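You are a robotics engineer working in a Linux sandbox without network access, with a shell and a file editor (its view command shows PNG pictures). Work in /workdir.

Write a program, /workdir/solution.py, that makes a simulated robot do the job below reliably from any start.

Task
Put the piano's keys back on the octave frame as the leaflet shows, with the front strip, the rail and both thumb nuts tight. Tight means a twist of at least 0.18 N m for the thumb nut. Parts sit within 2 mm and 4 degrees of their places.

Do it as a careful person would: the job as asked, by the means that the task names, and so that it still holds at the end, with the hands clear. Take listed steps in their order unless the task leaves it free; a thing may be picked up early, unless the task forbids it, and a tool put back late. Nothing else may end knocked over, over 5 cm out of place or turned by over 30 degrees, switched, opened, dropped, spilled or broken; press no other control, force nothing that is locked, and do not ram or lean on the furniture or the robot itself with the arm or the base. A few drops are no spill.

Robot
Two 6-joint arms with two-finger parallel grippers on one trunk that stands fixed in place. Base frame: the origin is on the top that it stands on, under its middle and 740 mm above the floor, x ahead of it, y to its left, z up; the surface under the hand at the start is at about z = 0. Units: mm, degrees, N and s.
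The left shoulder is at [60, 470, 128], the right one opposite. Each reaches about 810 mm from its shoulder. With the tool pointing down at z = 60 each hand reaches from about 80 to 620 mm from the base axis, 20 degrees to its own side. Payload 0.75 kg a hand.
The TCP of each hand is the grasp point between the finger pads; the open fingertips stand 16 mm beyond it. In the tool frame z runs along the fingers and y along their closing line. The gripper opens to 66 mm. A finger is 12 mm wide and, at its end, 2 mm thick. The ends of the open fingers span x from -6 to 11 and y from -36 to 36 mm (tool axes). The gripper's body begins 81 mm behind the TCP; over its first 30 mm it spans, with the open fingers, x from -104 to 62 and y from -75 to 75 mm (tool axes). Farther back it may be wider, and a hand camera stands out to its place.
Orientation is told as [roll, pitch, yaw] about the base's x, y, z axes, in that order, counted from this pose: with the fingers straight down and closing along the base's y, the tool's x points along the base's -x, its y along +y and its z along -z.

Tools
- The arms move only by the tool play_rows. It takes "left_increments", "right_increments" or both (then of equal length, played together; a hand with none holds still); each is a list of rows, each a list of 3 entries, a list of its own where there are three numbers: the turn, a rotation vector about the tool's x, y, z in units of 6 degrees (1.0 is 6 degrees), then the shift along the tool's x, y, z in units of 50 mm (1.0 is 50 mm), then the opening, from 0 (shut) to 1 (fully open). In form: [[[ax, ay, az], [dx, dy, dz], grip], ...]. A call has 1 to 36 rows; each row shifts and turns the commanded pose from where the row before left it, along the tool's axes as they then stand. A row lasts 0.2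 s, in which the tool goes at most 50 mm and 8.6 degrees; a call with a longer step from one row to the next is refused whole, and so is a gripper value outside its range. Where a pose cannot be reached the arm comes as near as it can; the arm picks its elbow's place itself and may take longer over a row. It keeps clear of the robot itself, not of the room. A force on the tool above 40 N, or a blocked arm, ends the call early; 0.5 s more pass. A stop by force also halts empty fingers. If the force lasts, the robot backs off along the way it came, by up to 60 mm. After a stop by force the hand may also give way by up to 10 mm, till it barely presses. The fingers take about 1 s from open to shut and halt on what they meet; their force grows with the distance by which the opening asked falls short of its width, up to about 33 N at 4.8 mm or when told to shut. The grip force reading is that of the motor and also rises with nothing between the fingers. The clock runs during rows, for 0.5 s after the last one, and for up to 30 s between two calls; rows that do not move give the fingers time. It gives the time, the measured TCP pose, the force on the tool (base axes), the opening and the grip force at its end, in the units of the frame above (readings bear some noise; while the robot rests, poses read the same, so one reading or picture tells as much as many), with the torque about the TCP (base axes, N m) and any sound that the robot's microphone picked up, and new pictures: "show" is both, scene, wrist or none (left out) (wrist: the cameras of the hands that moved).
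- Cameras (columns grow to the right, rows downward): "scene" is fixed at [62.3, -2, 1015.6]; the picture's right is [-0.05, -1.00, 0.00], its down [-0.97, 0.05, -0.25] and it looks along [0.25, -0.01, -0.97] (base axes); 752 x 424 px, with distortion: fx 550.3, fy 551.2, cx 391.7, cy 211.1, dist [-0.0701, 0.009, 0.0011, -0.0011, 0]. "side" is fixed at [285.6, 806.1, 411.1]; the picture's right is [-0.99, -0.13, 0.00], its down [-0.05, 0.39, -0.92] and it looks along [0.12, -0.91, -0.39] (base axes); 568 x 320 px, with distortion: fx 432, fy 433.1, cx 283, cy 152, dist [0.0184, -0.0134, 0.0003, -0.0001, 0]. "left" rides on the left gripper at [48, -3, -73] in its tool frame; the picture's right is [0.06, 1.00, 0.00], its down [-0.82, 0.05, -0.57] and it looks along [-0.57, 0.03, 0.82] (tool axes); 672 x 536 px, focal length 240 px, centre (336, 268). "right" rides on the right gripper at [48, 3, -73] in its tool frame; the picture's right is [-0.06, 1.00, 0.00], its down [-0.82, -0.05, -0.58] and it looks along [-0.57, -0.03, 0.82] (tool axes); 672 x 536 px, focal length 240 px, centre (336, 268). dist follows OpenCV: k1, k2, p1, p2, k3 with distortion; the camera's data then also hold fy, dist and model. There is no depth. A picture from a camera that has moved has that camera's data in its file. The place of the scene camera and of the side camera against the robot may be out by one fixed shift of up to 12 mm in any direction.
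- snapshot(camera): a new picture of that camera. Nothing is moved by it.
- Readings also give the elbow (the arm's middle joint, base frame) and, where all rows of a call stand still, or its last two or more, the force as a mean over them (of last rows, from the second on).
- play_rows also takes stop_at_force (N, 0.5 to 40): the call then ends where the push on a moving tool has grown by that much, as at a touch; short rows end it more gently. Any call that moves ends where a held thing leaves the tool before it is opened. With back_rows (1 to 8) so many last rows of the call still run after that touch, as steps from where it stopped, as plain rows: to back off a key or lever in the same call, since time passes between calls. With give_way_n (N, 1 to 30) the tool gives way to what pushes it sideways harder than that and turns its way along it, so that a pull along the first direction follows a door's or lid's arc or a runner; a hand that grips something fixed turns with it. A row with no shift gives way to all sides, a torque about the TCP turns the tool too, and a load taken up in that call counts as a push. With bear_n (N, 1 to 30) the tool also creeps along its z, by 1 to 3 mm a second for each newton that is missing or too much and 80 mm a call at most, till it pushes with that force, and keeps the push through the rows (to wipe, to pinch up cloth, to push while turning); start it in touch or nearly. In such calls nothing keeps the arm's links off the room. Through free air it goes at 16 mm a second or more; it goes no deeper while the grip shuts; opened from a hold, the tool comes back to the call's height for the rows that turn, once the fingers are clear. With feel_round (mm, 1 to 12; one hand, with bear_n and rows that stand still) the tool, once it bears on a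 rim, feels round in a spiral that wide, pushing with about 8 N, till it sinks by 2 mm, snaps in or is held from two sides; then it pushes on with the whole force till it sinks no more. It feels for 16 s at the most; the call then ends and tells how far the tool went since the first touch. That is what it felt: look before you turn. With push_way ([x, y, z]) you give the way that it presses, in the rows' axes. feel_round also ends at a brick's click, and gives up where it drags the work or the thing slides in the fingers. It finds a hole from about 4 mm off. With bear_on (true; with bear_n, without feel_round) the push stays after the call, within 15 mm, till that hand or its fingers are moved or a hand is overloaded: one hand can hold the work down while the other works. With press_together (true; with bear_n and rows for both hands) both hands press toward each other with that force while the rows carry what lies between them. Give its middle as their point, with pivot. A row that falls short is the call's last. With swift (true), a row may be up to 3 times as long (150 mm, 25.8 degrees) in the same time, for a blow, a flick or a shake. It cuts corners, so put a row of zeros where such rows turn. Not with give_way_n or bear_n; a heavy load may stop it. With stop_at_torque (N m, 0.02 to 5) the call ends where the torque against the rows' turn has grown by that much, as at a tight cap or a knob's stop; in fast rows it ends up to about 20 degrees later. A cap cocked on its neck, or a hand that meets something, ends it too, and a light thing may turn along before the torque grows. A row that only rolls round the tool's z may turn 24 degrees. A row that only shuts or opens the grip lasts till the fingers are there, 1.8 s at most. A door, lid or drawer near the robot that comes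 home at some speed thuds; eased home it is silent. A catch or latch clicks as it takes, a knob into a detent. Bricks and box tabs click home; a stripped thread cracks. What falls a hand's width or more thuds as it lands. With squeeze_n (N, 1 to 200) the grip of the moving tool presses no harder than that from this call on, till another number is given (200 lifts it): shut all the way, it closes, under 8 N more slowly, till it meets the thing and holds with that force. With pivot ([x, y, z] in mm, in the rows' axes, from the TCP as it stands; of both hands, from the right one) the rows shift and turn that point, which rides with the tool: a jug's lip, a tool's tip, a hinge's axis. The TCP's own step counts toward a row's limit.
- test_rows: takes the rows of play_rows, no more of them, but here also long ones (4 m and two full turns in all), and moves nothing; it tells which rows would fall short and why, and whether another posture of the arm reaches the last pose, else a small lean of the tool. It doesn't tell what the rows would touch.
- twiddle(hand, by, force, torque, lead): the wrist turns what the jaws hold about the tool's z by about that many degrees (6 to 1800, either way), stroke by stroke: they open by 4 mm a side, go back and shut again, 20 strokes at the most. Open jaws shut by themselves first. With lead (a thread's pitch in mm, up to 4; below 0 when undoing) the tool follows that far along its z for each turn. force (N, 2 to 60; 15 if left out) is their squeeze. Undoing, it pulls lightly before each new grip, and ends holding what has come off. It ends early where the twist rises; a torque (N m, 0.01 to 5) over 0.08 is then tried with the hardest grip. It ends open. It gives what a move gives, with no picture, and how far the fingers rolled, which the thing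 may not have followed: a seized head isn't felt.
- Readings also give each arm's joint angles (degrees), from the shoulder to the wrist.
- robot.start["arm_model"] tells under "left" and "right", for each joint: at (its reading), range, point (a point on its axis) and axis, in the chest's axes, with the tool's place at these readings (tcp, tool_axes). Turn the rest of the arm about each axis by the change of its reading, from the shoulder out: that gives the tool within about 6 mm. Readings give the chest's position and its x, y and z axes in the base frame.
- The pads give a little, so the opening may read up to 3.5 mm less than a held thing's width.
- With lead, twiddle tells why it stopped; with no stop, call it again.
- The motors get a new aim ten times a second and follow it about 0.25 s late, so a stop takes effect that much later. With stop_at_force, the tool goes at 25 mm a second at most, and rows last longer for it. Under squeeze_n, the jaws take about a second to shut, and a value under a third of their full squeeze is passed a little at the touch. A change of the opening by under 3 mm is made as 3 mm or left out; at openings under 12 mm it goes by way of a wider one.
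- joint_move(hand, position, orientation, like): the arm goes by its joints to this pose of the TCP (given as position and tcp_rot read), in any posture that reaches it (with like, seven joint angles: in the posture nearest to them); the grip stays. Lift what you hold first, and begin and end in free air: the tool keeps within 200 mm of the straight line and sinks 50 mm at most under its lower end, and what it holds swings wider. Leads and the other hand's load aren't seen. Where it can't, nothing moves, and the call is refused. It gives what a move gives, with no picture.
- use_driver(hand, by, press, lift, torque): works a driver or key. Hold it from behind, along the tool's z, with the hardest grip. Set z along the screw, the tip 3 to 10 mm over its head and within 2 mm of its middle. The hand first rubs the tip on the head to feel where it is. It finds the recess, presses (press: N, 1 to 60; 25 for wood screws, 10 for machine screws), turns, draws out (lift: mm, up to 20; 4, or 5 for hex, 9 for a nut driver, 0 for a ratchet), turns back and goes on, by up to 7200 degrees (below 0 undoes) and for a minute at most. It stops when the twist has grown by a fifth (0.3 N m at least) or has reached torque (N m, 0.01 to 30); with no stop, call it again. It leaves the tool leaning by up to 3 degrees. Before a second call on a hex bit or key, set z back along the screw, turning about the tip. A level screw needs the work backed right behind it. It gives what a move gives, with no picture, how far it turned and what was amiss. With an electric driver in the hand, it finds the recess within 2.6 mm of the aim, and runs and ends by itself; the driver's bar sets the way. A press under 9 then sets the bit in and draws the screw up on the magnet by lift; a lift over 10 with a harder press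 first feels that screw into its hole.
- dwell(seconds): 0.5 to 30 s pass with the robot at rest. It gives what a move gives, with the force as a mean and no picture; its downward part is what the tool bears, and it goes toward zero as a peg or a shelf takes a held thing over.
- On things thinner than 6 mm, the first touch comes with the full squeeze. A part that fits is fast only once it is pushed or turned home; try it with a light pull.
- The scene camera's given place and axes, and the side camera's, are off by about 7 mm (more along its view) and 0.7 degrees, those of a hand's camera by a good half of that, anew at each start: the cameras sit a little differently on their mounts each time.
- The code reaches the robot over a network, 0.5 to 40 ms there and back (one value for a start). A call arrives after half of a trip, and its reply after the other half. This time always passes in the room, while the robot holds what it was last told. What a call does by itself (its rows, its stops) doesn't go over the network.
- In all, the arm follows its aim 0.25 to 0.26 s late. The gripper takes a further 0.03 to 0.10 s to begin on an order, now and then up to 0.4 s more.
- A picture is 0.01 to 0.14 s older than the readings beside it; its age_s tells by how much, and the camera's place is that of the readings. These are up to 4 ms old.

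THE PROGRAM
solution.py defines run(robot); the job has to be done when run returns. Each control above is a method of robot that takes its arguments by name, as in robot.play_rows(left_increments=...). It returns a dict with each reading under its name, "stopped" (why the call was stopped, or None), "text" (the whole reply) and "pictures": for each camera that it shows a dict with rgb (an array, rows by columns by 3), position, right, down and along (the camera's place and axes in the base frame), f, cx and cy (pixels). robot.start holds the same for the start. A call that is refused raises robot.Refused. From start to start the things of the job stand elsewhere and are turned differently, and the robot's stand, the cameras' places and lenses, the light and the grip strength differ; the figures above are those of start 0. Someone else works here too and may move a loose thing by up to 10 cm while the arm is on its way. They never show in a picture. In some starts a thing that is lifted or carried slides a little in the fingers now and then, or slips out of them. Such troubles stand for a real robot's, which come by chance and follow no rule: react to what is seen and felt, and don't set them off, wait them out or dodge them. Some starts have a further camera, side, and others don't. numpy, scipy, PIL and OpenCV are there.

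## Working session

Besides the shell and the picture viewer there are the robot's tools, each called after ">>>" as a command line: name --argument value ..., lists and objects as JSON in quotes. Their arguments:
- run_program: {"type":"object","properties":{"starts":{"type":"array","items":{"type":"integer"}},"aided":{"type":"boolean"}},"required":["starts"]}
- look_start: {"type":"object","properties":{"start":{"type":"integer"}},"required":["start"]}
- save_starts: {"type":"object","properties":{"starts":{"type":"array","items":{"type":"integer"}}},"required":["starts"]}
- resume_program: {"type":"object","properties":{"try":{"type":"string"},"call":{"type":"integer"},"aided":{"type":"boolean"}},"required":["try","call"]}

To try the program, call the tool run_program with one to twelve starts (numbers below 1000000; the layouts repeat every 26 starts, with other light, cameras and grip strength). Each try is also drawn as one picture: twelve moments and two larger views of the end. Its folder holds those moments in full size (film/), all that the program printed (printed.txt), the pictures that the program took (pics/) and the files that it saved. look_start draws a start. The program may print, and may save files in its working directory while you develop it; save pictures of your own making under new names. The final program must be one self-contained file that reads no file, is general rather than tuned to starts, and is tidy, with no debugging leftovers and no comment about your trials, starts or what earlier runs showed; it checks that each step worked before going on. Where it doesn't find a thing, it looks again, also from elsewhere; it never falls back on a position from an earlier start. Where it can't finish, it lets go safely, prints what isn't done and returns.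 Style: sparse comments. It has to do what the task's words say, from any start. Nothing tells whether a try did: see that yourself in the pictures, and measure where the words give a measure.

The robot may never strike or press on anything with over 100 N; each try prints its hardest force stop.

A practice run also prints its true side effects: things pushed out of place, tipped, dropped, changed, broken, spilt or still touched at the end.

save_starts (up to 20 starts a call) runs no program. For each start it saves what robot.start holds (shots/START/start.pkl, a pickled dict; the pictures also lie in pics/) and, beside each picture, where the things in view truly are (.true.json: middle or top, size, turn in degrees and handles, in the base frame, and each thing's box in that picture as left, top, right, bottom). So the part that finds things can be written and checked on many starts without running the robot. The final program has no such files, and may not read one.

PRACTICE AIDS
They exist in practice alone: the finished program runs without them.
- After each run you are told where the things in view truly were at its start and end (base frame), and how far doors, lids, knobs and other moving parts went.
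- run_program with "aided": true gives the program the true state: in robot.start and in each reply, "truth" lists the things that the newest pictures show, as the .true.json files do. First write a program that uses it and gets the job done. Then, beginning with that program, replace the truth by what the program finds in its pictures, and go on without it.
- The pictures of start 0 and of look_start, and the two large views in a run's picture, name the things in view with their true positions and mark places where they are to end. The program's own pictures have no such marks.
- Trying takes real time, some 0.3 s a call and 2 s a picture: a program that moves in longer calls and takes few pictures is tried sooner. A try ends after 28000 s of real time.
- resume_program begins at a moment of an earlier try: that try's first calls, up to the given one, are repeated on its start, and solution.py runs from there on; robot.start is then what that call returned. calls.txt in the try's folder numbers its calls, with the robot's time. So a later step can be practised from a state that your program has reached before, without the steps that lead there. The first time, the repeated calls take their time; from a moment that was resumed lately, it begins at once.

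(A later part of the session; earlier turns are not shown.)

```bash
cd /workdir; cat src/b_arm.py src/f_plan.py
```

```text
# ---------------------------------------------------------------- the arms

FINGER_TIP, FULL_GAP = 16.0, 66.0
TIP = np.array([5, 0, FINGER_TIP])
JOINTS = [0, 1, 3, 4, 5, 6]
EASY_POSTURE = 40, 10, 80, 0, 90, 40
JOINT_MARGIN = np.array([4, 3, 3, 4, 3, 3])
STRAIGHTEST_ELBOW = 18
DEAD_BAND = 0.25, 0.55, 0.4, 0.15, 0.15, 0.2


def camera_pose(picture):
    axes = np.array([picture['right'], picture['down'], picture['along']]).T
    return pose(picture['position'], Rotation.from_matrix(axes).as_matrix())


class Arm:
    """One arm. Poses are true ones: those of the joint readings plus their offsets."""

    def __init__(self, robot, side):
        self.robot, self.side = robot, side
        self.sign = 1 if side == 'left' else -1
        start = robot.start
        model = start['arm_model'][side]
        self.chest = pose(start['chest position'], np.array(start['chest axes']).T)
        self.axes, self.pivots, self.zero, self.limits = (
            np.array(model[key], float)[JOINTS] for key in ('axis', 'point', 'at', 'range'))
        self.limits[2, 0] = STRAIGHTEST_ELBOW
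        self.axes /= norm(self.axes, axis=1, keepdims=True)
        self.home = pose(model['tcp'], Rotation.from_matrix(np.array(model['tool_axes']).T).as_matrix())
        self.offset = np.zeros(6)
        self.read(start)
        self.command = self.q.copy()
        self.opening = 1.0
        self.barred = []    # postures that the robot would not take
        self.read_mount = inv(self.forward(self.q)[0]) @ camera_pose(start['pictures'][side])
        self.mount = self.read_mount
        self.tints = []     # the colour cast of its camera, as seen in each picture
        self.last_seen = self.pose
        # Each joint stops short of its aim by a sag, and by a dead band against its way.
        self.lag = np.c_[np.zeros(6), DEAD_BAND]
        self.lag_doubt = np.tile(np.diag([0.1, 0.03]), (6, 1, 1))

    def forward(self, q):
        """The tool's pose, and its shift and turn for a degree of each joint."""
        T, axes, pivots = self.chest, [], []
        for axis, pivot, R in zip(self.axes, self.pivots, rotvec(self.axes * (q - self.zero)[:, None])):
            axes.append(T[:3, :3] @ axis)
            pivots.append(apply(T, pivot))
            T = T @ pose(pivot - R @ pivot, R)
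        T = T @ self.home
        return T, np.c_[np.radians(np.cross(axes, T[:3, 3] - pivots)), axes].T

    def inverse(self, goal, q):
        q = np.array(q, float)
        for _ in range(40):
            T, J = self.forward(q)
            step = np.linalg.solve(J, np.r_[goal[:3, 3] - T[:3, 3], angles(goal @ inv(T))])
            size = abs(step).max()
            q += step * min(1, 15 / max(size, 1e-9))
            if size < 1e-3:
                return q
        return None

    def read(self, reply):
        R = Rotation.from_euler('xyz', reply[self.side + '_tcp_rot'], degrees=True).as_matrix()
        q = np.array(reply[self.side + '_joint angles'])[JOINTS]
        fine = self.inverse(pose(reply[self.side + '_position'], R) @ DOWN, q)
        self.q = q if fine is None else fine
        self.gap = reply[self.side + '_finger_gap']
        self.landed = reply[self.side + '_force'][2] > 18

    @property
    def pose(self):
        return self.forward(self.q + self.offset)[0]

    @property
    def strain(self):
        """How far the command lies beyond the tool."""
        return (self.forward(self.command)[0] - self.forward(self.q)[0])[:3, 3]

    def reach(self, goal, margins=1):
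        """The joint readings that put the tool at this pose, or None."""
        q = self.inverse(goal, EASY_POSTURE)
        if q is None:
            return None
        q = (q - self.offset + 180) % 360 - 180
        room = np.minimum(q - self.limits[:, 0], self.limits[:, 1] - q)
        # Close to the arm's own foot the hand fits only with its narrow side to it.
        foot_room = norm(goal[:2, 3] - self.pivots[0, :2]) - 140 - 48 * abs(np.sin(np.radians(q[5])))
        barred = margins > 1.5 and any(abs(q - other).max() < 12 for other in self.barred)
        return q if (room > JOINT_MARGIN * margins).all() and foot_room > 2 * margins and not barred else None

    def drawn_in(self, T):
        """The pose, shifted toward the middle of the arm's range till the arm reaches it."""
        inward = np.r_[self.pivots[0, :2] - T[:2, 3], 0]
        inward *= np.sign(norm(inward) - 300) / norm(inward)
        tries = (pose(inward * distance) @ T for distance in range(0, 160, 4))
        return next((U for U in tries if self.reach(U) is not None), T)

    def move(self, *goals, step=30, **how):
        """Takes the tool along straight lines through these poses, and eases into the last."""
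        path = [self.q]
        for goal in goals:
            first, last = path[-1], self.reach(goal)
            if last is None:
                raise Trouble(f'the {self.side} arm cannot reach {goal[:3, 3].round()}')
            start = self.forward(first + self.offset)[0][:3, 3]
            count = int(max(norm(goal[:3, 3] - start) / step, norm(last - first) / 10)) + 1
            shares = np.arange(1, count + 1) / count
            if goal is goals[-1]:
                shares = np.r_[0, shares][:-1]
                shares = np.r_[shares[1:], 1 - (1 - shares[-1]) * np.array([0.6, 0.3, 0.1, 0])]
            for t in shares:
                q = first + t * (last - first) + self.offset
                T = pose(start + t * (goal[:3, 3] - start), self.forward(q)[0][:3, :3])
                straight = self.inverse(T, q)
                path.append((q if straight is None else straight) - self.offset)
        return self.follow(path[1:], **how)

    def follow(self, path, touching=False, **how):
        """Aims beyond each posture of the path by the joints' lag, and learns that lag."""
        start, way, aims = self.q, np.zeros(6), []
        for before, q in zip([start] + path, path):
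            way = np.clip(way + (q - before) / 0.05, -1, 1)
            aims.append(q + self.lag[:, 0] + self.lag[:, 1] * way)
        try:
            reply = self.play(aims + aims[-1:], **how)
        except Trouble as trouble:
            self.barred += path[-1:] * ('out of reach' in str(trouble))
            raise
        self.lag_doubt += np.diag([1e-3 + (norm(self.q - start) / 60) ** 2, 1e-4])
        if not touching and not self.landed:
            beyond = self.command - self.q - self.lag[:, 0]
            way = np.where((abs(way) < 1) & (abs(beyond) > self.lag[:, 1]), np.sign(beyond), way)
            h = np.c_[np.ones(6), way]
            surprise = self.command - self.q - (h * self.lag).sum(1)
            spread = np.einsum('jab,jb->ja', self.lag_doubt, h)
            gain = spread / ((h * spread).sum(1, keepdims=True) + 0.006) * (abs(way[:, None]) == 1)
            self.lag += gain * surprise[:, None]
            self.lag[:, 1] = self.lag[:, 1].clip(0.03, 1.2)
            self.lag_doubt -= gain[:, :, None] * spread[:, None]
        return reply

    def play(self, aims, gap=None, **how):
        self.opening = self.opening if gap is None else gap / FULL_GAP
        rows, T = [], self.forward(self.command)[0]
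        for aim in aims:
            goal = self.forward(aim)[0]
            parts = int(max(norm(angles(inv(T) @ goal)) / 8.4, norm(goal[:3, 3] - T[:3, 3]) / 48)) + 1
            for left in range(parts, 0, -1):
                step = inv(T) @ goal
                turning, shifting = angles(step) / left, step[:3, 3] / left
                rows.append([(turning / 6).tolist(), (shifting / 50).tolist(), self.opening])
                T = T @ pose(shifting, rotvec(turning))
        reply = self.send(rows, **how)
        self.command = aims[-1]
        return reply

    def send(self, rows, **how):
        for i in range(0, len(rows), 36):
            try:
                reply = self.robot.play_rows(**{self.side + '_increments': rows[i:i + 36]}, **how)
            except self.robot.Refused as refusal:
                raise Trouble(f'a move was refused: {refusal}')
            self.read(reply)
            if reply['stopped'] or 'out of reach' in reply['text']:
                self.command = self.q.copy()
                raise Trouble(f'the {self.side} arm stopped: {reply["stopped"] or "out of reach"}')
        return reply

    def roll(self, angle, step=22, **how):
        """Turns the tool about its z by the last joint alone. Returns why it stopped early, if it did."""
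        count = int(abs(angle) / step) + 1
        aim = self.command - [0, 0, 0, 0, 0, self.sign * angle]
        try:
            self.send([[[0, 0, float(angle / count / 6)], [0, 0, 0], self.opening]] * count, **how)
        except Trouble as trouble:
            self.play([np.r_[aim[:5], self.q[5]]])
            return str(trouble)
        self.command = aim
        return ''

    def steer(self, point, aside, yaw, drop=0.0):
        """A small step down. The wrist alone, whose joints stick least, adds a shift of the
        point and a turn about it."""
        tool, J = self.forward(self.q + self.offset)
        moves = J[:3] + np.radians(np.cross(J[3:].T, point - tool[:3, 3])).T
        step = np.linalg.solve(J, [0, 0, -drop, 0, 0, 0])
        step[3:] += np.linalg.solve(np.vstack([moves[:2], J[5]])[:, 3:], [*aside[:2], yaw])
        count = int(abs(drop) / 4) + 1
        self.play([self.command + step * (i + 1) / count for i in range(count)])

    def set_fingers(self, gap, **how):
        self.play([self.command] * 2, gap=gap, **how)


# ---------------------------------------------------------------- grips and plans

CARRY = 100.0       # how high a carried part's underside, or an empty hand's tips, travel
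FINGER_BODY = np.array([(x, y, FINGER_TIP - h) for h in (0, 3, 6, 9, 13, 18, 26, 36)
                        for x in np.linspace(-0.4 * h, 10 + 0.17 * h, 4)
                        for y in np.linspace(0, 2 + 0.45 * h, 3)])

# Where a part is held: its width there, the place along it, and how deep the fingertips reach.
HOLDS = {**{note: (13, -95, 12) for note in WHITES}, 'F': (13, -95, 7), 'black': (10, -80, 9),
         'strip': (12, -55, 7), 'rail': (28, -65, 9), 'nut': (28, -1, 13)}


def seats():
    """Name, kind and seat of each part, in the leaflet's order."""
    keys = [(f'key {note}', 'black' if '#' in note else note, shift(BACK_PINS_X, PIN_Y[note], FELT_TOP))
            for note in sorted(NOTES, key=len)]
    return keys + [('front strip', 'strip', shift(SLOT_X, 0, PLATE_TOP) @ turn(z=90)),
                   ('rail', 'rail', shift(STUD_X, 0, RAIL_TOP - SHAPES['rail'].high[2]) @ turn(z=90)),
                   ('left thumb nut', 'nut', shift(STUD_X, STUD_Y, RAIL_TOP) @ turn(z=180)),
                   ('right thumb nut', 'nut', shift(STUD_X, -STUD_Y, RAIL_TOP) @ turn(z=180))]


def alike(kind, T):
    """The poses at which a part looks as it does at T."""
    turns = {'strip': (0, 180), 'rail': (0, 180), 'nut': sorted(range(-150, 181, 30), key=abs)}
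    return [T @ turn(z=angle) for angle in turns.get(kind, [0])]


def levelled(part):
    """The part's pose as upright fingers will square it up."""
    T, middle = part.pose, shift(z=part.shape.centre[2])
    return T @ middle @ turn(x=quarter_roll(T) - roll_of(T)) @ inv(middle)


def grips(kind, final, roll=0):
    """Tool poses in the axes of a part with this roll, best first.
    For its seat a key is held with the camera over its front."""
    width, middle, depth = HOLDS[kind]
    height = SHAPES[kind].high[2]
    rise = (width if roll % 180 else height) / 2 - (7 if roll else depth)
    if kind in ('strip', 'rail'):
        choices = itertools.product([0, 10, -10] + [25, 40, 55] * (not final), [0], range(-20, 11, 10))
    elif kind == 'nut':
        choices = [(0, 0, 0)]
    else:
        choices = itertools.product([0, -12, 12] + [-24, 24] * (not final), [0] + [180] * (not final), [0])
    return [shift(middle + along, 0, height / 2) @ turn(x=-roll) @ shift(z=rise)
            @ turn(z=flip) @ turn(y=lean) @ DOWN @ pose(-TIP)
            for along, flip, lean in sorted(choices, key=lambda c: (c[0] / 30) ** 2 + (c[2] / 15) ** 2 + c[2] / 99)]


def width_in(part, grip):
    return part.shape.high[2] if abs(grip[2, 1]) > 0.7 else HOLDS[part.kind][0]


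def finger_room(scene, tool, gap, part, sides=(-1, 1)):
    """How far the fingers stay from everything but this part."""
    points = apply(tool, np.vstack([(FINGER_BODY + [0, gap / 2, 0]) * [1, s, 1] for s in sides]))
    solids = [(p.shape, p.pose) for p in (scene.frame, *scene.parts) if p is not part]
    return min(shape.distance(apply(inv(T), points)) for shape, T in solids + [(PINS, scene.frame.pose)])


def opening_for(scene, part, place, grip):
    """The opening that keeps the fingers clearest of the part and of its neighbours, and that clearance."""
    width = width_in(part, grip)
    room, gap = max((min(finger_room(scene, place @ grip, width + 2 * spare, part), spare), width + 2 * spare)
                    for spare in (2, 3, 4, 6, 8))
    return gap, room


def within_reach(arm, places, grip, margins):
    """The places at which the arm can work and from which it can lift, those with the least stretch first."""
    for place in sorted(places, key=lambda T: round(norm((T @ grip)[:2, 3] - arm.pivots[0, :2]) / 20)):
        if all(arm.reach(shift(z=z) @ place @ grip, margins) is not None for z in (max(CARRY - place[2, 3], 40), 0)):
            yield place


def carries(scene, part, source, goals, final, margins):
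    """Arm, grip and goal with which one hand takes the part from the source to one of the goals,
    and which of its like poses the source is then taken to be."""
    arms = sorted(scene.arms, key=lambda arm: -arm.sign * (goals[0] @ shift(*part.shape.centre))[1, 3])
    for least in (4, 1) + (0,) * (margins < 2):
        for grip, arm in itertools.product(grips(part.kind, final), arms):
            goal = next(within_reach(arm, goals, grip, margins), None)
            starts = within_reach(arm, alike(part.kind, source), grip, min(margins, 2))
            for start in starts if goal is not None else []:
                if opening_for(scene, part, start, grip)[1] >= least:
                    return arm, grip, goal, start
    return None


def table_spots(scene, part, roll=0, asides=(0, -30, 30)):
    """Free places on the table along the mat's front edge, first where both arms reach."""
    mat, half = scene.mat
    across = apply(inv(mat), [mat[0, 3] - half[0], 0, 0])[1]
    others = [p for p in scene.parts if p is not part]
    lying = shift(part.shape.centre[0] - HOLDS[part.kind][1]) @ resting(part.shape, roll)
    for out, aside, angle in itertools.product((28, 68), asides, [0] if part.kind == 'nut' else [90, -90]):
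        middle = apply(mat, [-half[0] - out - 8 * (part.kind == 'nut'), across + aside, 0])
        spot = shift(*middle[:2]) @ turn(z=heading(mat) + angle) @ lying
        if all(p.shape.distance(apply(inv(p.pose) @ spot, part.shape.points[::9])) > 12 for p in others):
            yield spot


def plan(scene, parts, seat):
    """Part, arm, grip and where the part goes next: its seat, or a spot from which the other arm takes it."""
    for margins, part in itertools.product((3, 2, 1.4), parts):
        goals, source = alike(part.kind, scene.frame.pose @ seat), levelled(part)
        found = carries(scene, part, source, goals, True, margins)
        final = found is not None
        for spot in table_spots(scene, part):
            if not found and carries(scene, part, spot, goals, True, margins):
                found = carries(scene, part, source, [spot], False, margins)
        if found:
            arm, grip, goal, start = found
            part.place = part.place @ inv(source) @ start
            return part, arm, grip, goal, final
    raise Trouble('no arm can take it to its place')


def pushes(scene, part):
    """Arms and ways along which shut fingers swing an end of the part aside, and those swings."""
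    along, length = part.shape.points[:, 0], np.ptp(part.shape.points[:, 0])
    for T, (x, back), aside in itertools.product(
            alike(part.kind, levelled(part))[:6], ((along.min(), 0), (along.max(), 180)), (30, -30, 16, -16)):
        end = pose(apply(T, part.shape.points[abs(along - x) < 2]).mean(0)) @ turn(z=heading(T) + back)
        swing = end @ shift(25, aside) @ turn(z=-np.degrees(aside / max(length, 100))) @ inv(end)
        footprint = apply(inv(scene.frame.pose) @ swing, spine(part, 0.5)) * [1, 1, 0] + [0, 0, MAT_TOP]
        if scene.frame.shape.distance(footprint) == 0:
            continue
        for arm, side in itertools.product(scene.arms, (90, -90)):
            way = [end @ shift(*at, -2) @ turn(z=side) @ DOWN @ pose(-TIP) for at in ((-15, 0), (-2, 0), (19, aside))]
            if all(list(within_reach(arm, [U], np.eye(4), 2)) and finger_room(scene, U, 0, part) > 1 for U in way[::2]):
                yield arm, way, swing
                break


def freedom(scene, part):
    """The room beside the part at its best grip, summed over the fingers."""
    return max(sum(min(finger_room(scene, T @ grip, width_in(part, grip) + 8, part, [side]), 5) for side in (-1, 1))
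               for T in alike(part.kind, levelled(part))[:6]
               for grip in grips(part.kind, False, quarter_roll(T))[:10])


def plan_push(scene, part, gain):
    """The push on the part or on a neighbour that frees the part best, if by this much: arm, thing and way."""
    best, most = None, freedom(scene, part) + gain
    near = [p for p in scene.parts if p.carrier is None and p is not part
            and p.shape.distance(apply(inv(p.pose), spine(part, 0.5))) < 28]
    for thing in [part] + near:
        place = thing.place
        for arm, way, swing in list(pushes(scene, thing)):
            thing.place = swing @ place
            room = freedom(scene, part)
            if room > most:
                best, most = (arm, thing, way), room
        thing.place = place
    return best


def plan_turning(scene, part):
    """For a tipped part: the arm and grip to lift it, the other arm and its upright grip, and where they meet."""
    roll, source = quarter_roll(part.pose), levelled(part)
    meetings = [shift(x, 0, 200) @ turn(z=angle) @ turn(x=roll / 2) @ shift(-HOLDS[part.kind][1])
                for x in (290, 330, 250) for angle in (0, 180)]
    for least, (giver, taker), grip in itertools.product(
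            (4, 1, 0), itertools.permutations(scene.arms), grips(part.kind, False, roll)):
        if list(within_reach(giver, [source], grip, 2)) and opening_for(scene, part, source, grip)[1] >= least:
            for meeting, other in itertools.product(meetings, grips(part.kind, False)):
                apart = abs(apply(grip, TIP)[0] - apply(other, TIP)[0])
                if (apart > 44 and giver.sign * (meeting @ grip)[1, 2] < 0
                        and all(arm.reach(meeting @ T @ shift(z=z), 2) is not None
                                for arm, T in ((giver, grip), (taker, other)) for z in (0, -90))):
                    return giver, grip, taker, other, meeting
    raise Trouble('no arm can turn it upright')
```

```bash
cd /workdir; cat src/g_job.py
```

```text
# ---------------------------------------------------------------- the job

# Where the left hand looks from: x, y, z and pitch. The right hand's places mirror these.
LOOKOUTS = ((280, 130, 300, 0), (215, 270, 250, 0), (360, 260, 280, -14),
            (370, 110, 250, -18), (195, 80, 240, 0), (280, 380, 230, 0))
FINGER_LOOKOUTS = (70, 230, 150, 25), (40, 200, 120, 30), (60, 150, 110, 25)
PARKED = 220, 330, 200, 0
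THREAD = 5.8     # how high over its seat a nut's thread takes
STROKE = 320
MOVED = 8, 8, 0.1, 0.05, 0.05, 4


# The strip and the rail go in with the end under the camera first.
TILTS = {'strip': 1.9, 'rail': 1.3}


def gates(kind):
    """Where a part meets something on its way down: x on the part, the height over its seat,
    the best x and y, and the leeway in x and y."""
    back_pin, front_pin, keys = BACK_PIN_TOP - FELT_TOP, FRONT_PIN_TOP - FELT_TOP, SHAPES['C'].high[2]
    slot, stud = BLOCK_TOP - PLATE_TOP, STUD_TOP - RAIL_TOP
    return np.array({
        'black': [(0, back_pin, 0, 0, 0.9, 0.8), (-130, keys, 0, 0, 9, 0.6), (-110, front_pin, 0, 0, 9, 0.8)],
        'white': [(0, back_pin, 0, 0, 0.9, 0.8), (-180, keys, 0, -1.2, 9, 1.7), (-165, front_pin, 0, -0.2, 9, 0.8)],
        'strip': [(-103, slot, 3, 0, 2, 0.8), (103, slot, -0.8, 0, 1.1, 0.9)],
        'rail': [(-STUD_Y, stud + 12, 0, 0, 0.7, 0.7), (STUD_Y, stud + 12, 0, 0, 9, 0.7)],
        'nut': [(0, stud, 0, 0, 0.7, 0.7)]}['white' if kind in WHITES else kind], float)


class Job:
    def __init__(self, robot):
        self.robot = robot
        self.arms = [Arm(robot, side) for side in ('left', 'right')]
        self.scene = Scene(self.arms)
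        self.frame = self.scene.frame
        self.busy = None

    # ---- moving

    def load(self, arm):
        return next((p for p in self.scene.parts if p.carrier is arm), None)

    def travel(self, arm, goal, **how):
        """Up, across and down. Near the trunk the hand does not turn."""
        if self.busy not in (None, arm):
            other, self.busy = self.busy, None
            self.go(other, PARKED)
        self.busy = arm
        load = self.load(arm)
        points = apply(load.place, load.shape.points) if load else TIP[None]
        ends = []
        for T in (arm.pose, goal):
            T = shift(z=max(CARRY - apply(T, points)[:, 2].min(), 0)) @ T
            ends.append([T] + [shift(x=200 - T[0, 3]) @ T] * bool(norm(T[:2, 3]) < 190))
        way = [arm.drawn_in(T) for T in ends[0] + ends[1][::-1]] + [goal]
        arm.move(*[T for T, before in zip(way, [arm.pose] + way) if T is goal or norm(T - before) > 0.1], **how)

    def go(self, arm, lookout, **how):
        x, y, z, pitch = lookout
        self.travel(arm, arm.drawn_in(shift(x, arm.sign * y, z) @ turn(y=pitch) @ DOWN), **how)

    # ---- looking

    def view(self, arm):
        return View(arm, self.robot.snapshot(camera=arm.side)['pictures'][arm.side])

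    def calibrate(self, arm):
        for lookout in FINGER_LOOKOUTS:
            self.go(arm, lookout, gap=FULL_GAP)
            if calibrate_mount(self.view(arm)):
                return

    def look(self, arm, lookout):
        """A view from there, or None if it cannot be tied to the frame."""
        self.go(arm, lookout, gap=FULL_GAP)
        view, scene = self.view(arm), self.scene
        match = scene.mat and scene.fit(view)
        if match and match.get(self.frame, 1) > scene.enough or find_frame(scene, view):
            find_mat(scene, view)
            find_tint(scene, view)
            forget_gone(scene, view)
            return view
        return None

    def survey(self, arm, lookout):
        view = self.look(arm, lookout)
        if view:
            find_parts(self.scene, view)
        return view

    def examine(self, view, kind):
        """If the view seems to show a fallen part, looks at that from three sides to learn how it lies."""
        guess = find_fallen(self.scene, [view], kind)
        if guess is None:
            return
        x, y, _ = guess.centre
        arm, height, views = self.arms[int(y < 0)], 100 + np.ptp(guess.shape.points[:, 0]) / 2, {}
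        for ahead, aside in (45, -65), (5, 65), (0, 0):
            view = self.look(arm, (np.clip(x + ahead, 170, 480), abs(y) + aside, height, 0))
            if view:
                views[view] = inv(self.frame.pose) @ view.T
        for view, camera in views.items():
            view.T = self.frame.pose @ camera
        part = views and find_fallen(self.scene, [*views][::-1], kind)
        if part:
            self.scene.parts.append(part)
            for view in views:
                name_keys(self.scene, view)

    def prepare(self):
        self.busy = self.arms[1]
        for arm in self.arms:
            self.calibrate(arm)
            for lookout in LOOKOUTS[:3]:
                self.survey(arm, lookout)

    def search_places(self):
        """Arms and lookouts: over where the busy hand is, then all round, then afresh from elsewhere."""
        x, y = self.busy.pose[:2, 3]
        yield self.busy, (max(x - 20, 180), self.busy.sign * y, 240, np.clip(10 - x / 20, -12, 0))
        for aside in 0, 35, -35:
            for (x, y, z, pitch), arm in itertools.product(LOOKOUTS[3:] + LOOKOUTS[:3], self.arms):
                yield arm, (x - aside, y + aside, z - abs(aside), pitch)
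            self.scene.parts, self.scene.false_finds = [p for p in self.scene.parts if p.carrier], []
            self.scene.enough = max(self.scene.enough - 0.08, POOR_MATCH)

    def locate(self, kind, seat):
        """The loose parts of this kind, the nearest to the seat first. One that is astray is looked for."""
        scene, places = self.scene, self.search_places()
        for looks in itertools.count():
            loose = [p for p in scene.parts if p.kind == kind and p.carrier is None]
            if loose and (looks > 4 or not scene.missing(kind)):
                goal = apply(self.frame.pose @ seat, SHAPES[kind].centre)
                return sorted(loose, key=lambda p: (lies_flat(p), norm(p.centre - goal)))
            place = next(places, None)
            if place is None:
                raise Lost('it is nowhere to be seen')
            with contextlib.suppress(Trouble):
                view = self.survey(*place)
                if view and STOCK[kind] > sum(p.kind == kind for p in scene.parts):
                    self.examine(view, kind)

    def sight(self, arm, part, spreads):
        """Measures a loose part from close by."""
        view, scene, least = self.view(arm), self.scene, self.scene.enough
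        if not lies_flat(part):
            spreads, least = TUMBLED, least - 0.15 * (spreads is LYING)
        alone = view.without([thing for thing in scene.things_for(view) if thing is not part])
        if all(scene.fit(v, {part: spreads}).get(part, 0) < least for v in (view, alone)):
            scene.parts.remove(part)
            scene.false_finds.append(part.centre)
            find_parts(scene, view, 170)
            raise Trouble('it is not where it was')
        kind = part.kind
        name_keys(scene, view)
        if part.kind != kind:
            raise Trouble('it is another key')

    def watch(self, arm, part, spreads=HELD, with_frame=True):
        """Measures the held part. A poorer match will do while it is followed step by step."""
        view, scene = self.view(arm), self.scene
        match = scene.fit(view, {part: spreads}, rough=spreads is not HELD)
        held, frame, place = match.get(part, 0), match.get(self.frame, 0), part.place
        if held < 0.7 or frame < scene.enough:
            match = scene.fit(view, {part: SLID})
            if match.get(part, 0) < held + 0.05:
                part.place = place
            held, frame = max(held, match.get(part, 0)), max(frame, match.get(self.frame, 0))
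        least = scene.enough - 0.15 * (spreads is HELD)
        if held < least:
            raise Trouble('the held part is not as expected')
        if with_frame and frame < least:
            raise Trouble('the frame is not where it was')

    # ---- handling

    def straddle(self, arm, part, grip):
        """Brings the open fingers down round the part. Returns whether they got there."""
        gap, depth = opening_for(self.scene, part, levelled(part), grip)[0], HOLDS[part.kind][2]
        arm.move(*(shift(z=depth + z) @ levelled(part) @ grip for z in (30, 14)), gap=gap)
        self.sight(arm, part, LYING)
        arm.move(*(shift(z=z) @ levelled(part) @ grip for z in (depth + 14, 0)), step=12)
        for _ in range(4):
            self.sight(arm, part, LYING)
            tip = apply(arm.pose, TIP)
            miss = apply(levelled(part) @ grip, TIP) - tip
            if (abs(miss @ arm.pose[:3, :3]) < [3.5, 3, 2 if lies_flat(part) else 4]).all():
                return True
            if arm.landed:
                self.make_room(part, -np.inf)
            if arm.landed or miss[2] > 2:
                break
            arm.steer(tip, 0.8 * miss, 0, max(-miss[2], 0))
        return False

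    def grasp(self, arm, part, grip):
        """Shuts the fingers, which square the part up. Returns whether they hold it."""
        arm.set_fingers(0, squeeze_n=200)
        if not -4 < arm.gap - width_in(part, grip) < 3:
            return False
        part.attach(arm)
        across = part.place[:3, :3] @ np.round(grip[:3, 1])
        part.place = nudged(part.place, np.r_[0, 0, 0, np.degrees(np.cross(across, [0, 1, 0]))], TIP)
        part.place[1, 3] -= apply(part.place, [0, 0, part.shape.centre[2]])[1]
        return True

    def pick(self, arm, part, grip):
        self.travel(arm, shift(z=55) @ levelled(part) @ grip, gap=width_in(part, grip) + 16)
        self.sight(arm, part, MOVED)
        if opening_for(self.scene, part, levelled(part), grip)[1] < 1:
            self.make_room(part, 1)
        if not any(self.straddle(arm, part, grip) for _ in range(3)):
            raise Trouble('the fingers do not get round it')
        if lies_flat(part):
            part.home = part.pose
        if not self.grasp(arm, part, grip):
            self.scene.parts.remove(part)
            self.scene.false_finds.append(part.centre)
            raise Trouble('the fingers missed it')

    def let_go(self, arm, part, carrier, place):
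        with contextlib.suppress(Trouble):
            arm.set_fingers(width_in(part, inv(part.place)) + 7)
        part.carrier, part.place = carrier, place
        with contextlib.suppress(Trouble):
            arm.move(shift(z=45) @ arm.pose, step=10)

    def put_down(self, arm, part, spot, anyway=False):
        self.travel(arm, shift(z=30) @ spot @ inv(part.place))
        for spreads, height in (JUST_TAKEN, 8), (HELD, -0.5):
            with contextlib.suppress(*[Trouble] * anyway):
                self.watch(arm, part, spreads, with_frame=False)
            arm.move(shift(z=height) @ spot @ inv(part.place), step=6, touching=height < 0)
        self.let_go(arm, part, None, shift(*(part.pose - spot)[:2, 3]) @ spot)

    def take_over(self, arm, part, grip):
        """Closes in on the part that the other hand holds out. Returns whether this hand holds it too."""
        self.travel(arm, part.pose @ grip @ shift(z=-90), gap=width_in(part, grip) + 24)
        for back, spreads in (45, OFFERED), (20, OFFERED), (0, SLID), (0, JUST_TAKEN):
            part.attach(arm)
            match = self.scene.fit(self.view(arm), {part: spreads}).get(part, 0)
            self.note(part, 'offered', round(match, 2), apply(grip, TIP) - apply(inv(part.place), TIP))
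            part.attach(None)
            if match < POOR_MATCH and back < 45:
                return False
            arm.move(part.pose @ grip @ shift(z=-back), step=12)
        return self.grasp(arm, part, grip)

    def turn_upright(self, part):
        """One hand lifts a tipped part and holds it out, and the other takes it from its top."""
        giver, grip, taker, other, meeting = plan_turning(self.scene, part)
        self.pick(giver, part, grip)
        self.travel(giver, meeting @ inv(part.place))
        place, self.busy, taken = part.place, taker, False
        with contextlib.suppress(Trouble):
            taken = self.take_over(taker, part, other)
        holder, empty = (taker, giver) if taken else (giver, taker)
        if not taken:
            part.carrier, part.place = giver, place
        self.busy = empty
        empty.set_fingers(44)
        empty.move(empty.drawn_in(empty.pose @ shift(z=-90)))
        self.go(empty, PARKED)
        self.busy = holder

    def push(self, arm, part, way):
        """Takes the shut fingers along the way. The part has to be found anew."""
        self.scene.parts.remove(part)
        arm.move(shift(z=30) @ way[0], way[0], step=10, gap=0)
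        arm.move(*way[1:], shift(z=40) @ way[-1], step=6)

    def make_room(self, part, gain):
        """Parts a hemmed-in part from its neighbours if a push gains this much, which ends this try."""
        found = plan_push(self.scene, part, gain)
        if found:
            arm, thing, way = found
            self.travel(arm, shift(z=50) @ way[0])
            self.push(arm, thing, way)
            self.survey(arm, (max(thing.centre[0], 180), arm.sign * thing.centre[1], 220, 0))
            raise Trouble('there is no room for the fingers')

    def stroke_over(self, nut):
        """Brushes the top of a nut that lies on its rim, so that it falls onto its hub."""
        arm, axis = self.arms[int(nut.centre[1] < 0)], nut.pose[:3, 2] * [1, 1, 0]
        self.travel(arm, arm.drawn_in(pose(nut.centre + [0, 0, 55]) @ DOWN), gap=40)
        self.sight(arm, nut, MOVED)
        tips = (nut.centre + [0, 0, 8] + d * axis / norm(axis) for d in (24, -22))
        self.push(arm, nut, [pose(tip) @ DOWN @ pose(-TIP) for tip in tips])

    def lower(self, arm, part, seat, bias):
        """Steers the part down through its gates. Returns whether it got through."""
        table = gates(part.kind)
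        marks, levels, aims, leeway = table[:, :1] * [1, 0, 0], table[:, 1], table[:, 2:4] + bias, table[:, 4:]
        stance = pose(marks[0]) @ shift(*aims[0]) @ turn(y=-TILTS.get(part.kind, 0)) @ pose(-marks[0])

        def tool_at(height):
            return shift(z=height) @ self.frame.pose @ seat @ stance @ inv(part.place)

        def misses():
            off = apply(inv(self.frame.pose @ seat) @ part.pose, marks) - marks
            return off[:, 2], off[:, :2] - aims

        self.travel(arm, tool_at(levels[0] + 24))
        self.watch(arm, part, JUST_TAKEN)
        for _ in range(3):
            arm.move(tool_at(levels[0] + 24), tool_at(levels[0] + 9), step=12)
            self.watch(arm, part)
            if abs(misses()[1][0]).max() < 2.2:
                break
        gap = HOLDS[part.kind][0] + 7
        floor = next(h for h in range(99) if finger_room(self.scene, tool_at(h), gap, part) > 0.4)
        if part.kind == 'nut':
            floor = THREAD
        strain, held = arm.strain, part.place
        for _ in range(25):
            heights, off = misses()
            clearance = heights - levels
            ahead = clearance > -2.5
            astray = ahead & (abs(off) > leeway).any(1)
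            self.note(part, heights, off[[0, -1]].ravel(), arm.strain - strain, floor)
            if not ahead.any() or (heights[0] < floor + 0.7 and not astray.any()):
                arm.steer(part.centre, (0, 0), 0, max(heights[0] - floor, 0))
                return True
            if norm((arm.strain - strain) / [5, 5, 12]) > 1 or abs(angles(part.place @ inv(held))[1]) > 2.5:
                return False
            drop = min(4 + max(clearance[ahead].min() - 2, 0), heights[0] - floor,
                       (clearance - 2)[astray & (clearance > -1)].min(initial=99))
            drop = drop * (drop > 0.7)
            along = off[np.where(ahead, clearance, 99).argmin(), 0] * (0.7 if ahead[0] or part.kind == 'strip' else 0.2)
            across = off[:, 1] * np.where(ahead, 0.7, 0.2)
            span = marks[-1, 0] - marks[0, 0]
            yaw = np.degrees((across[0] - across[-1]) / span) if span else 0
            aside = -(self.frame.pose @ seat)[:3, :2] @ [along, across[0]]
            arm.steer(apply(part.pose, marks[0]), aside, yaw, drop)
            self.watch(arm, part)
        return False

    def note(self, *a):
        pass

    def insert(self, arm, part, seat):
        for bias in (0, 0), (0, 0), (1.2, 0), (-1.2, 0), (0, 0.9), (0, -0.9):
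            if self.lower(arm, part, seat, bias):
                return
        raise Trouble('it does not go down')

    def regrip(self, arm, nut, seat, squeeze):
        """Lets go, winds the wrist back above the nut and takes it again. Returns its height over its seat."""
        arm.set_fingers(min(arm.gap + 14, 44))
        arm.move(shift(z=STUD_TOP + 16 + FINGER_TIP - arm.pose[2, 3]) @ arm.pose)
        arm.roll(arm.sign * arm.command[5] - STROKE / 2)
        for look in range(6):
            if self.scene.fit(self.view(arm), {nut: ON_STUD, self.frame: NUDGED}).get(nut, 0) < POOR_MATCH:
                raise Trouble('the nut is not on its stud')
            tip = apply(arm.pose, [1.5, 0, FINGER_TIP])
            off = apply(nut.pose, [0, 0, 5.5]) - tip
            self.note(nut, off[:2], -off[2], nut.place[2, 3] - seat[2, 3])
            if (abs(off @ arm.pose[:3, :3]) < [2, 1.1, 2.5]).all():
                break
            if look:
                arm.steer(tip, 0.8 * off, 0, -off[2] * (abs(off[2]) > 1))
            else:
                upright = np.degrees(np.cross(arm.pose[:3, 2], [0, 0, -1]))
                arm.move(*(nudged(arm.pose, np.r_[off * [1, 1, k], upright], tip) for k in (0.2, 1)), step=12, gap=44)
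        # Without the aim beyond the dead band, the fingertips do not creep down onto the rail.
        arm.play([arm.q + arm.lag[:, 0]] * 2, gap=0, squeeze_n=squeeze)
        return nut.place[2, 3] - seat[2, 3]

    def tighten(self, arm, nut, seat):
        """Spins the nut down with a light grip, and twists it tight with the hardest."""
        nut.carrier, nut.place = self.frame, shift(z=THREAD) @ seat
        above = inv(self.frame.pose) @ shift(z=25) @ arm.pose
        twists = [0.24, 0.23, 0.22, 0.21, 0.2, 0.19]
        for stroke in range(18):
            try:
                if self.regrip(arm, nut, seat, 14) > THREAD - 1.5 and stroke > 5 or not twists:
                    break
                if arm.roll(STROKE, stop_at_torque=0.08) and self.regrip(arm, nut, seat, 200) < THREAD - 2.5:
                    torque = twists.pop(0)
                    if all('torque' in arm.roll(angle, step=3, stop_at_torque=twist)
                           for angle, twist in ((48, torque), (30, min(torque, 0.2)))):
                        return True
            except Trouble:
                with contextlib.suppress(Trouble):
                    self.look(arm, LOOKOUTS[0])
                    self.travel(arm, self.frame.pose @ above)
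        return False

    def check(self, arm, part, seat):
        """A part that is not in its seat counts as loose again."""
        ends = gates(part.kind)[:, :1] * [1, 0, 0]
        for look, spreads in enumerate((JUST_SEATED, JUST_SEATED, ASKEW, ASKEW, JUST_SEATED)):
            part.place, least = seat, self.scene.enough if look < 4 else POOR_MATCH
            match = self.scene.fit(self.view(arm), {part: spreads}).get(part, 0)
            off = apply(inv(seat) @ part.place, ends) - ends
            self.note(part, 'check', round(match, 2), off)
            if match > least and (off < [2.5, 3, 5]).all() and (off > [-2.5, -3, -8]).all():
                part.place = seat
                return
            if spreads is ASKEW and match > least:
                part.attach(None)
                break
            with contextlib.suppress(Trouble):
                arm.move(arm.drawn_in(shift(-20, 0, 15) @ arm.pose))
        else:
            self.scene.parts.remove(part)
        raise Trouble('it is not in its seat')

    def advance(self, kind, seat):
        """Takes a part of this kind one step nearer to the seat. Returns whether it is there."""
        parts = self.locate(kind, seat)
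        if tipped(parts[0]):
            (self.stroke_over if kind == 'nut' else self.turn_upright)(parts[0])
            return False
        part, arm, grip, goal, final = plan(self.scene, [p for p in parts if not tipped(p)], seat)
        self.pick(arm, part, grip)
        if not final:
            self.put_down(arm, part, goal)
            return False
        seat = min(alike(kind, seat), key=lambda T: norm(self.frame.pose @ T - goal))
        self.insert(arm, part, seat)
        if kind == 'nut' and not self.tighten(arm, part, seat):
            print('A thumb nut may not be tight.')
        self.let_go(arm, part, self.frame, seat)
        self.check(arm, part, seat)
        return True

    def free_hand(self):
        """Lays down what the busy hand holds, and forgets what it has lost. Returns whether it laid anything down."""
        arm = self.busy
        part = self.load(arm)
        holds = part and arm.gap > width_in(part, inv(part.place)) - 4
        if holds:
            roll = quarter_roll(DOWN @ part.place)
            spots = [part.home] * (part.home is not None and not roll)
            spots += table_spots(self.scene, part, roll, (0, -30, 30, -100, 100, -170, 170))
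            reached = (T for spot in spots for T in within_reach(arm, alike(part.kind, spot), inv(part.place), 1))
            self.put_down(arm, part, next(reached, spots[0]), anyway=True)
        elif part:
            self.scene.parts.remove(part)
        if arm.opening == 0:
            arm.set_fingers(arm.gap + 8)
        return holds

    def install(self, kind, seat):
        reason = 'too many tries'
        for attempt in range(16):
            self.scene.enough = np.clip(GOOD_MATCH - 0.05 * (attempt - 2), POOR_MATCH, GOOD_MATCH)
            try:
                if self.free_hand():
                    self.survey(self.busy, LOOKOUTS[0])
                if self.advance(kind, seat):
                    return
            except Lost:
                raise
            except Trouble as trouble:
                reason = trouble
        raise Trouble(reason)


def run(robot):
    job, to_do = Job(robot), seats()
    try:
        job.prepare()
        while to_do:
            job.install(*to_do[0][1:])
            to_do.pop(0)
    except Trouble as trouble:
        print(f'Stopped at the {to_do[0][0]}: {trouble}. Not in place:', ', '.join(name for name, *_ in to_do))
    try:
        job.free_hand()
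        job.go(job.busy, PARKED)
    except Trouble as trouble:
        print(f'The hands are not clear: {trouble}.')
```

```bash
cd /workdir; ls runs | tail -15; ls runs/040_start705; cat runs/040_start705/printed.txt; sed -n 55,115p runs/040_start705/calls.txt | cut -c1-260
```

```text
038_start613
038_start615
039_start613
040_start700
040_start703
040_start705
040_start708
040_start710
040_start712
040_start715
040_start717
040_start719
040_start721
040_start724
040_start727
calls.txt
film
film.png
pics
printed.txt
solution.py
Stopped at the key D: the right arm stopped: out of reach. Not in place: key D, key E, key F, key G, key A, key B, key C#, key D#, key F#, key G#, key A#, front strip, rail, left thumb nut, right thumb nut
55 98.9 s play_rows
56 98.9 s snapshot
57 101.3 s play_rows
58 101.3 s snapshot
59 103.3 s play_rows
60 104.4 s play_rows
61 106.7 s play_rows
62 111.5 s play_rows
63 116.6 s play_rows
64 116.6 s snapshot
65 124.1 s play_rows
66 124.1 s snapshot
67 130.6 s play_rows
68 135.8 s play_rows
69 135.8 s snapshot
70 137.0 s play_rows
71 142.2 s play_rows
72 147.2 s play_rows
73 154.9 s play_rows
74 160.1 s play_rows
75 160.1 s snapshot
76 161.3 s play_rows
77 167.8 s play_rows
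78 167.8 s snapshot
79 169.0 s play_rows
80 176.0 s play_rows
81 176.0 s snapshot
82 177.5 s play_rows
83 184.1 s play_rows
84 184.2 s snapshot
85 185.5 s play_rows
86 192.0 s play_rows
87 192.1 s snapshot
88 193.5 s play_rows
89 200.3 s play_rows
90 200.3 s snapshot
91 201.6 s play_rows
92 208.0 s play_rows
93 208.0 s snapshot
94 210.1 s play_rows
95 210.1 s snapshot
96 211.1 s play_rows
97 218.1 s play_rows
98 218.1 s snapshot
99 219.4 s play_rows
100 226.2 s play_rows
101 226.2 s snapshot
102 227.6 s play_rows
103 234.2 s play_rows
104 234.2 s snapshot
105 235.6 s play_rows
106 241.9 s play_rows
107 242.0 s snapshot
108 243.4 s play_rows
109 249.7 s play_rows
110 249.7 s snapshot
111 251.2 s play_rows
112 256.6 s play_rows
```

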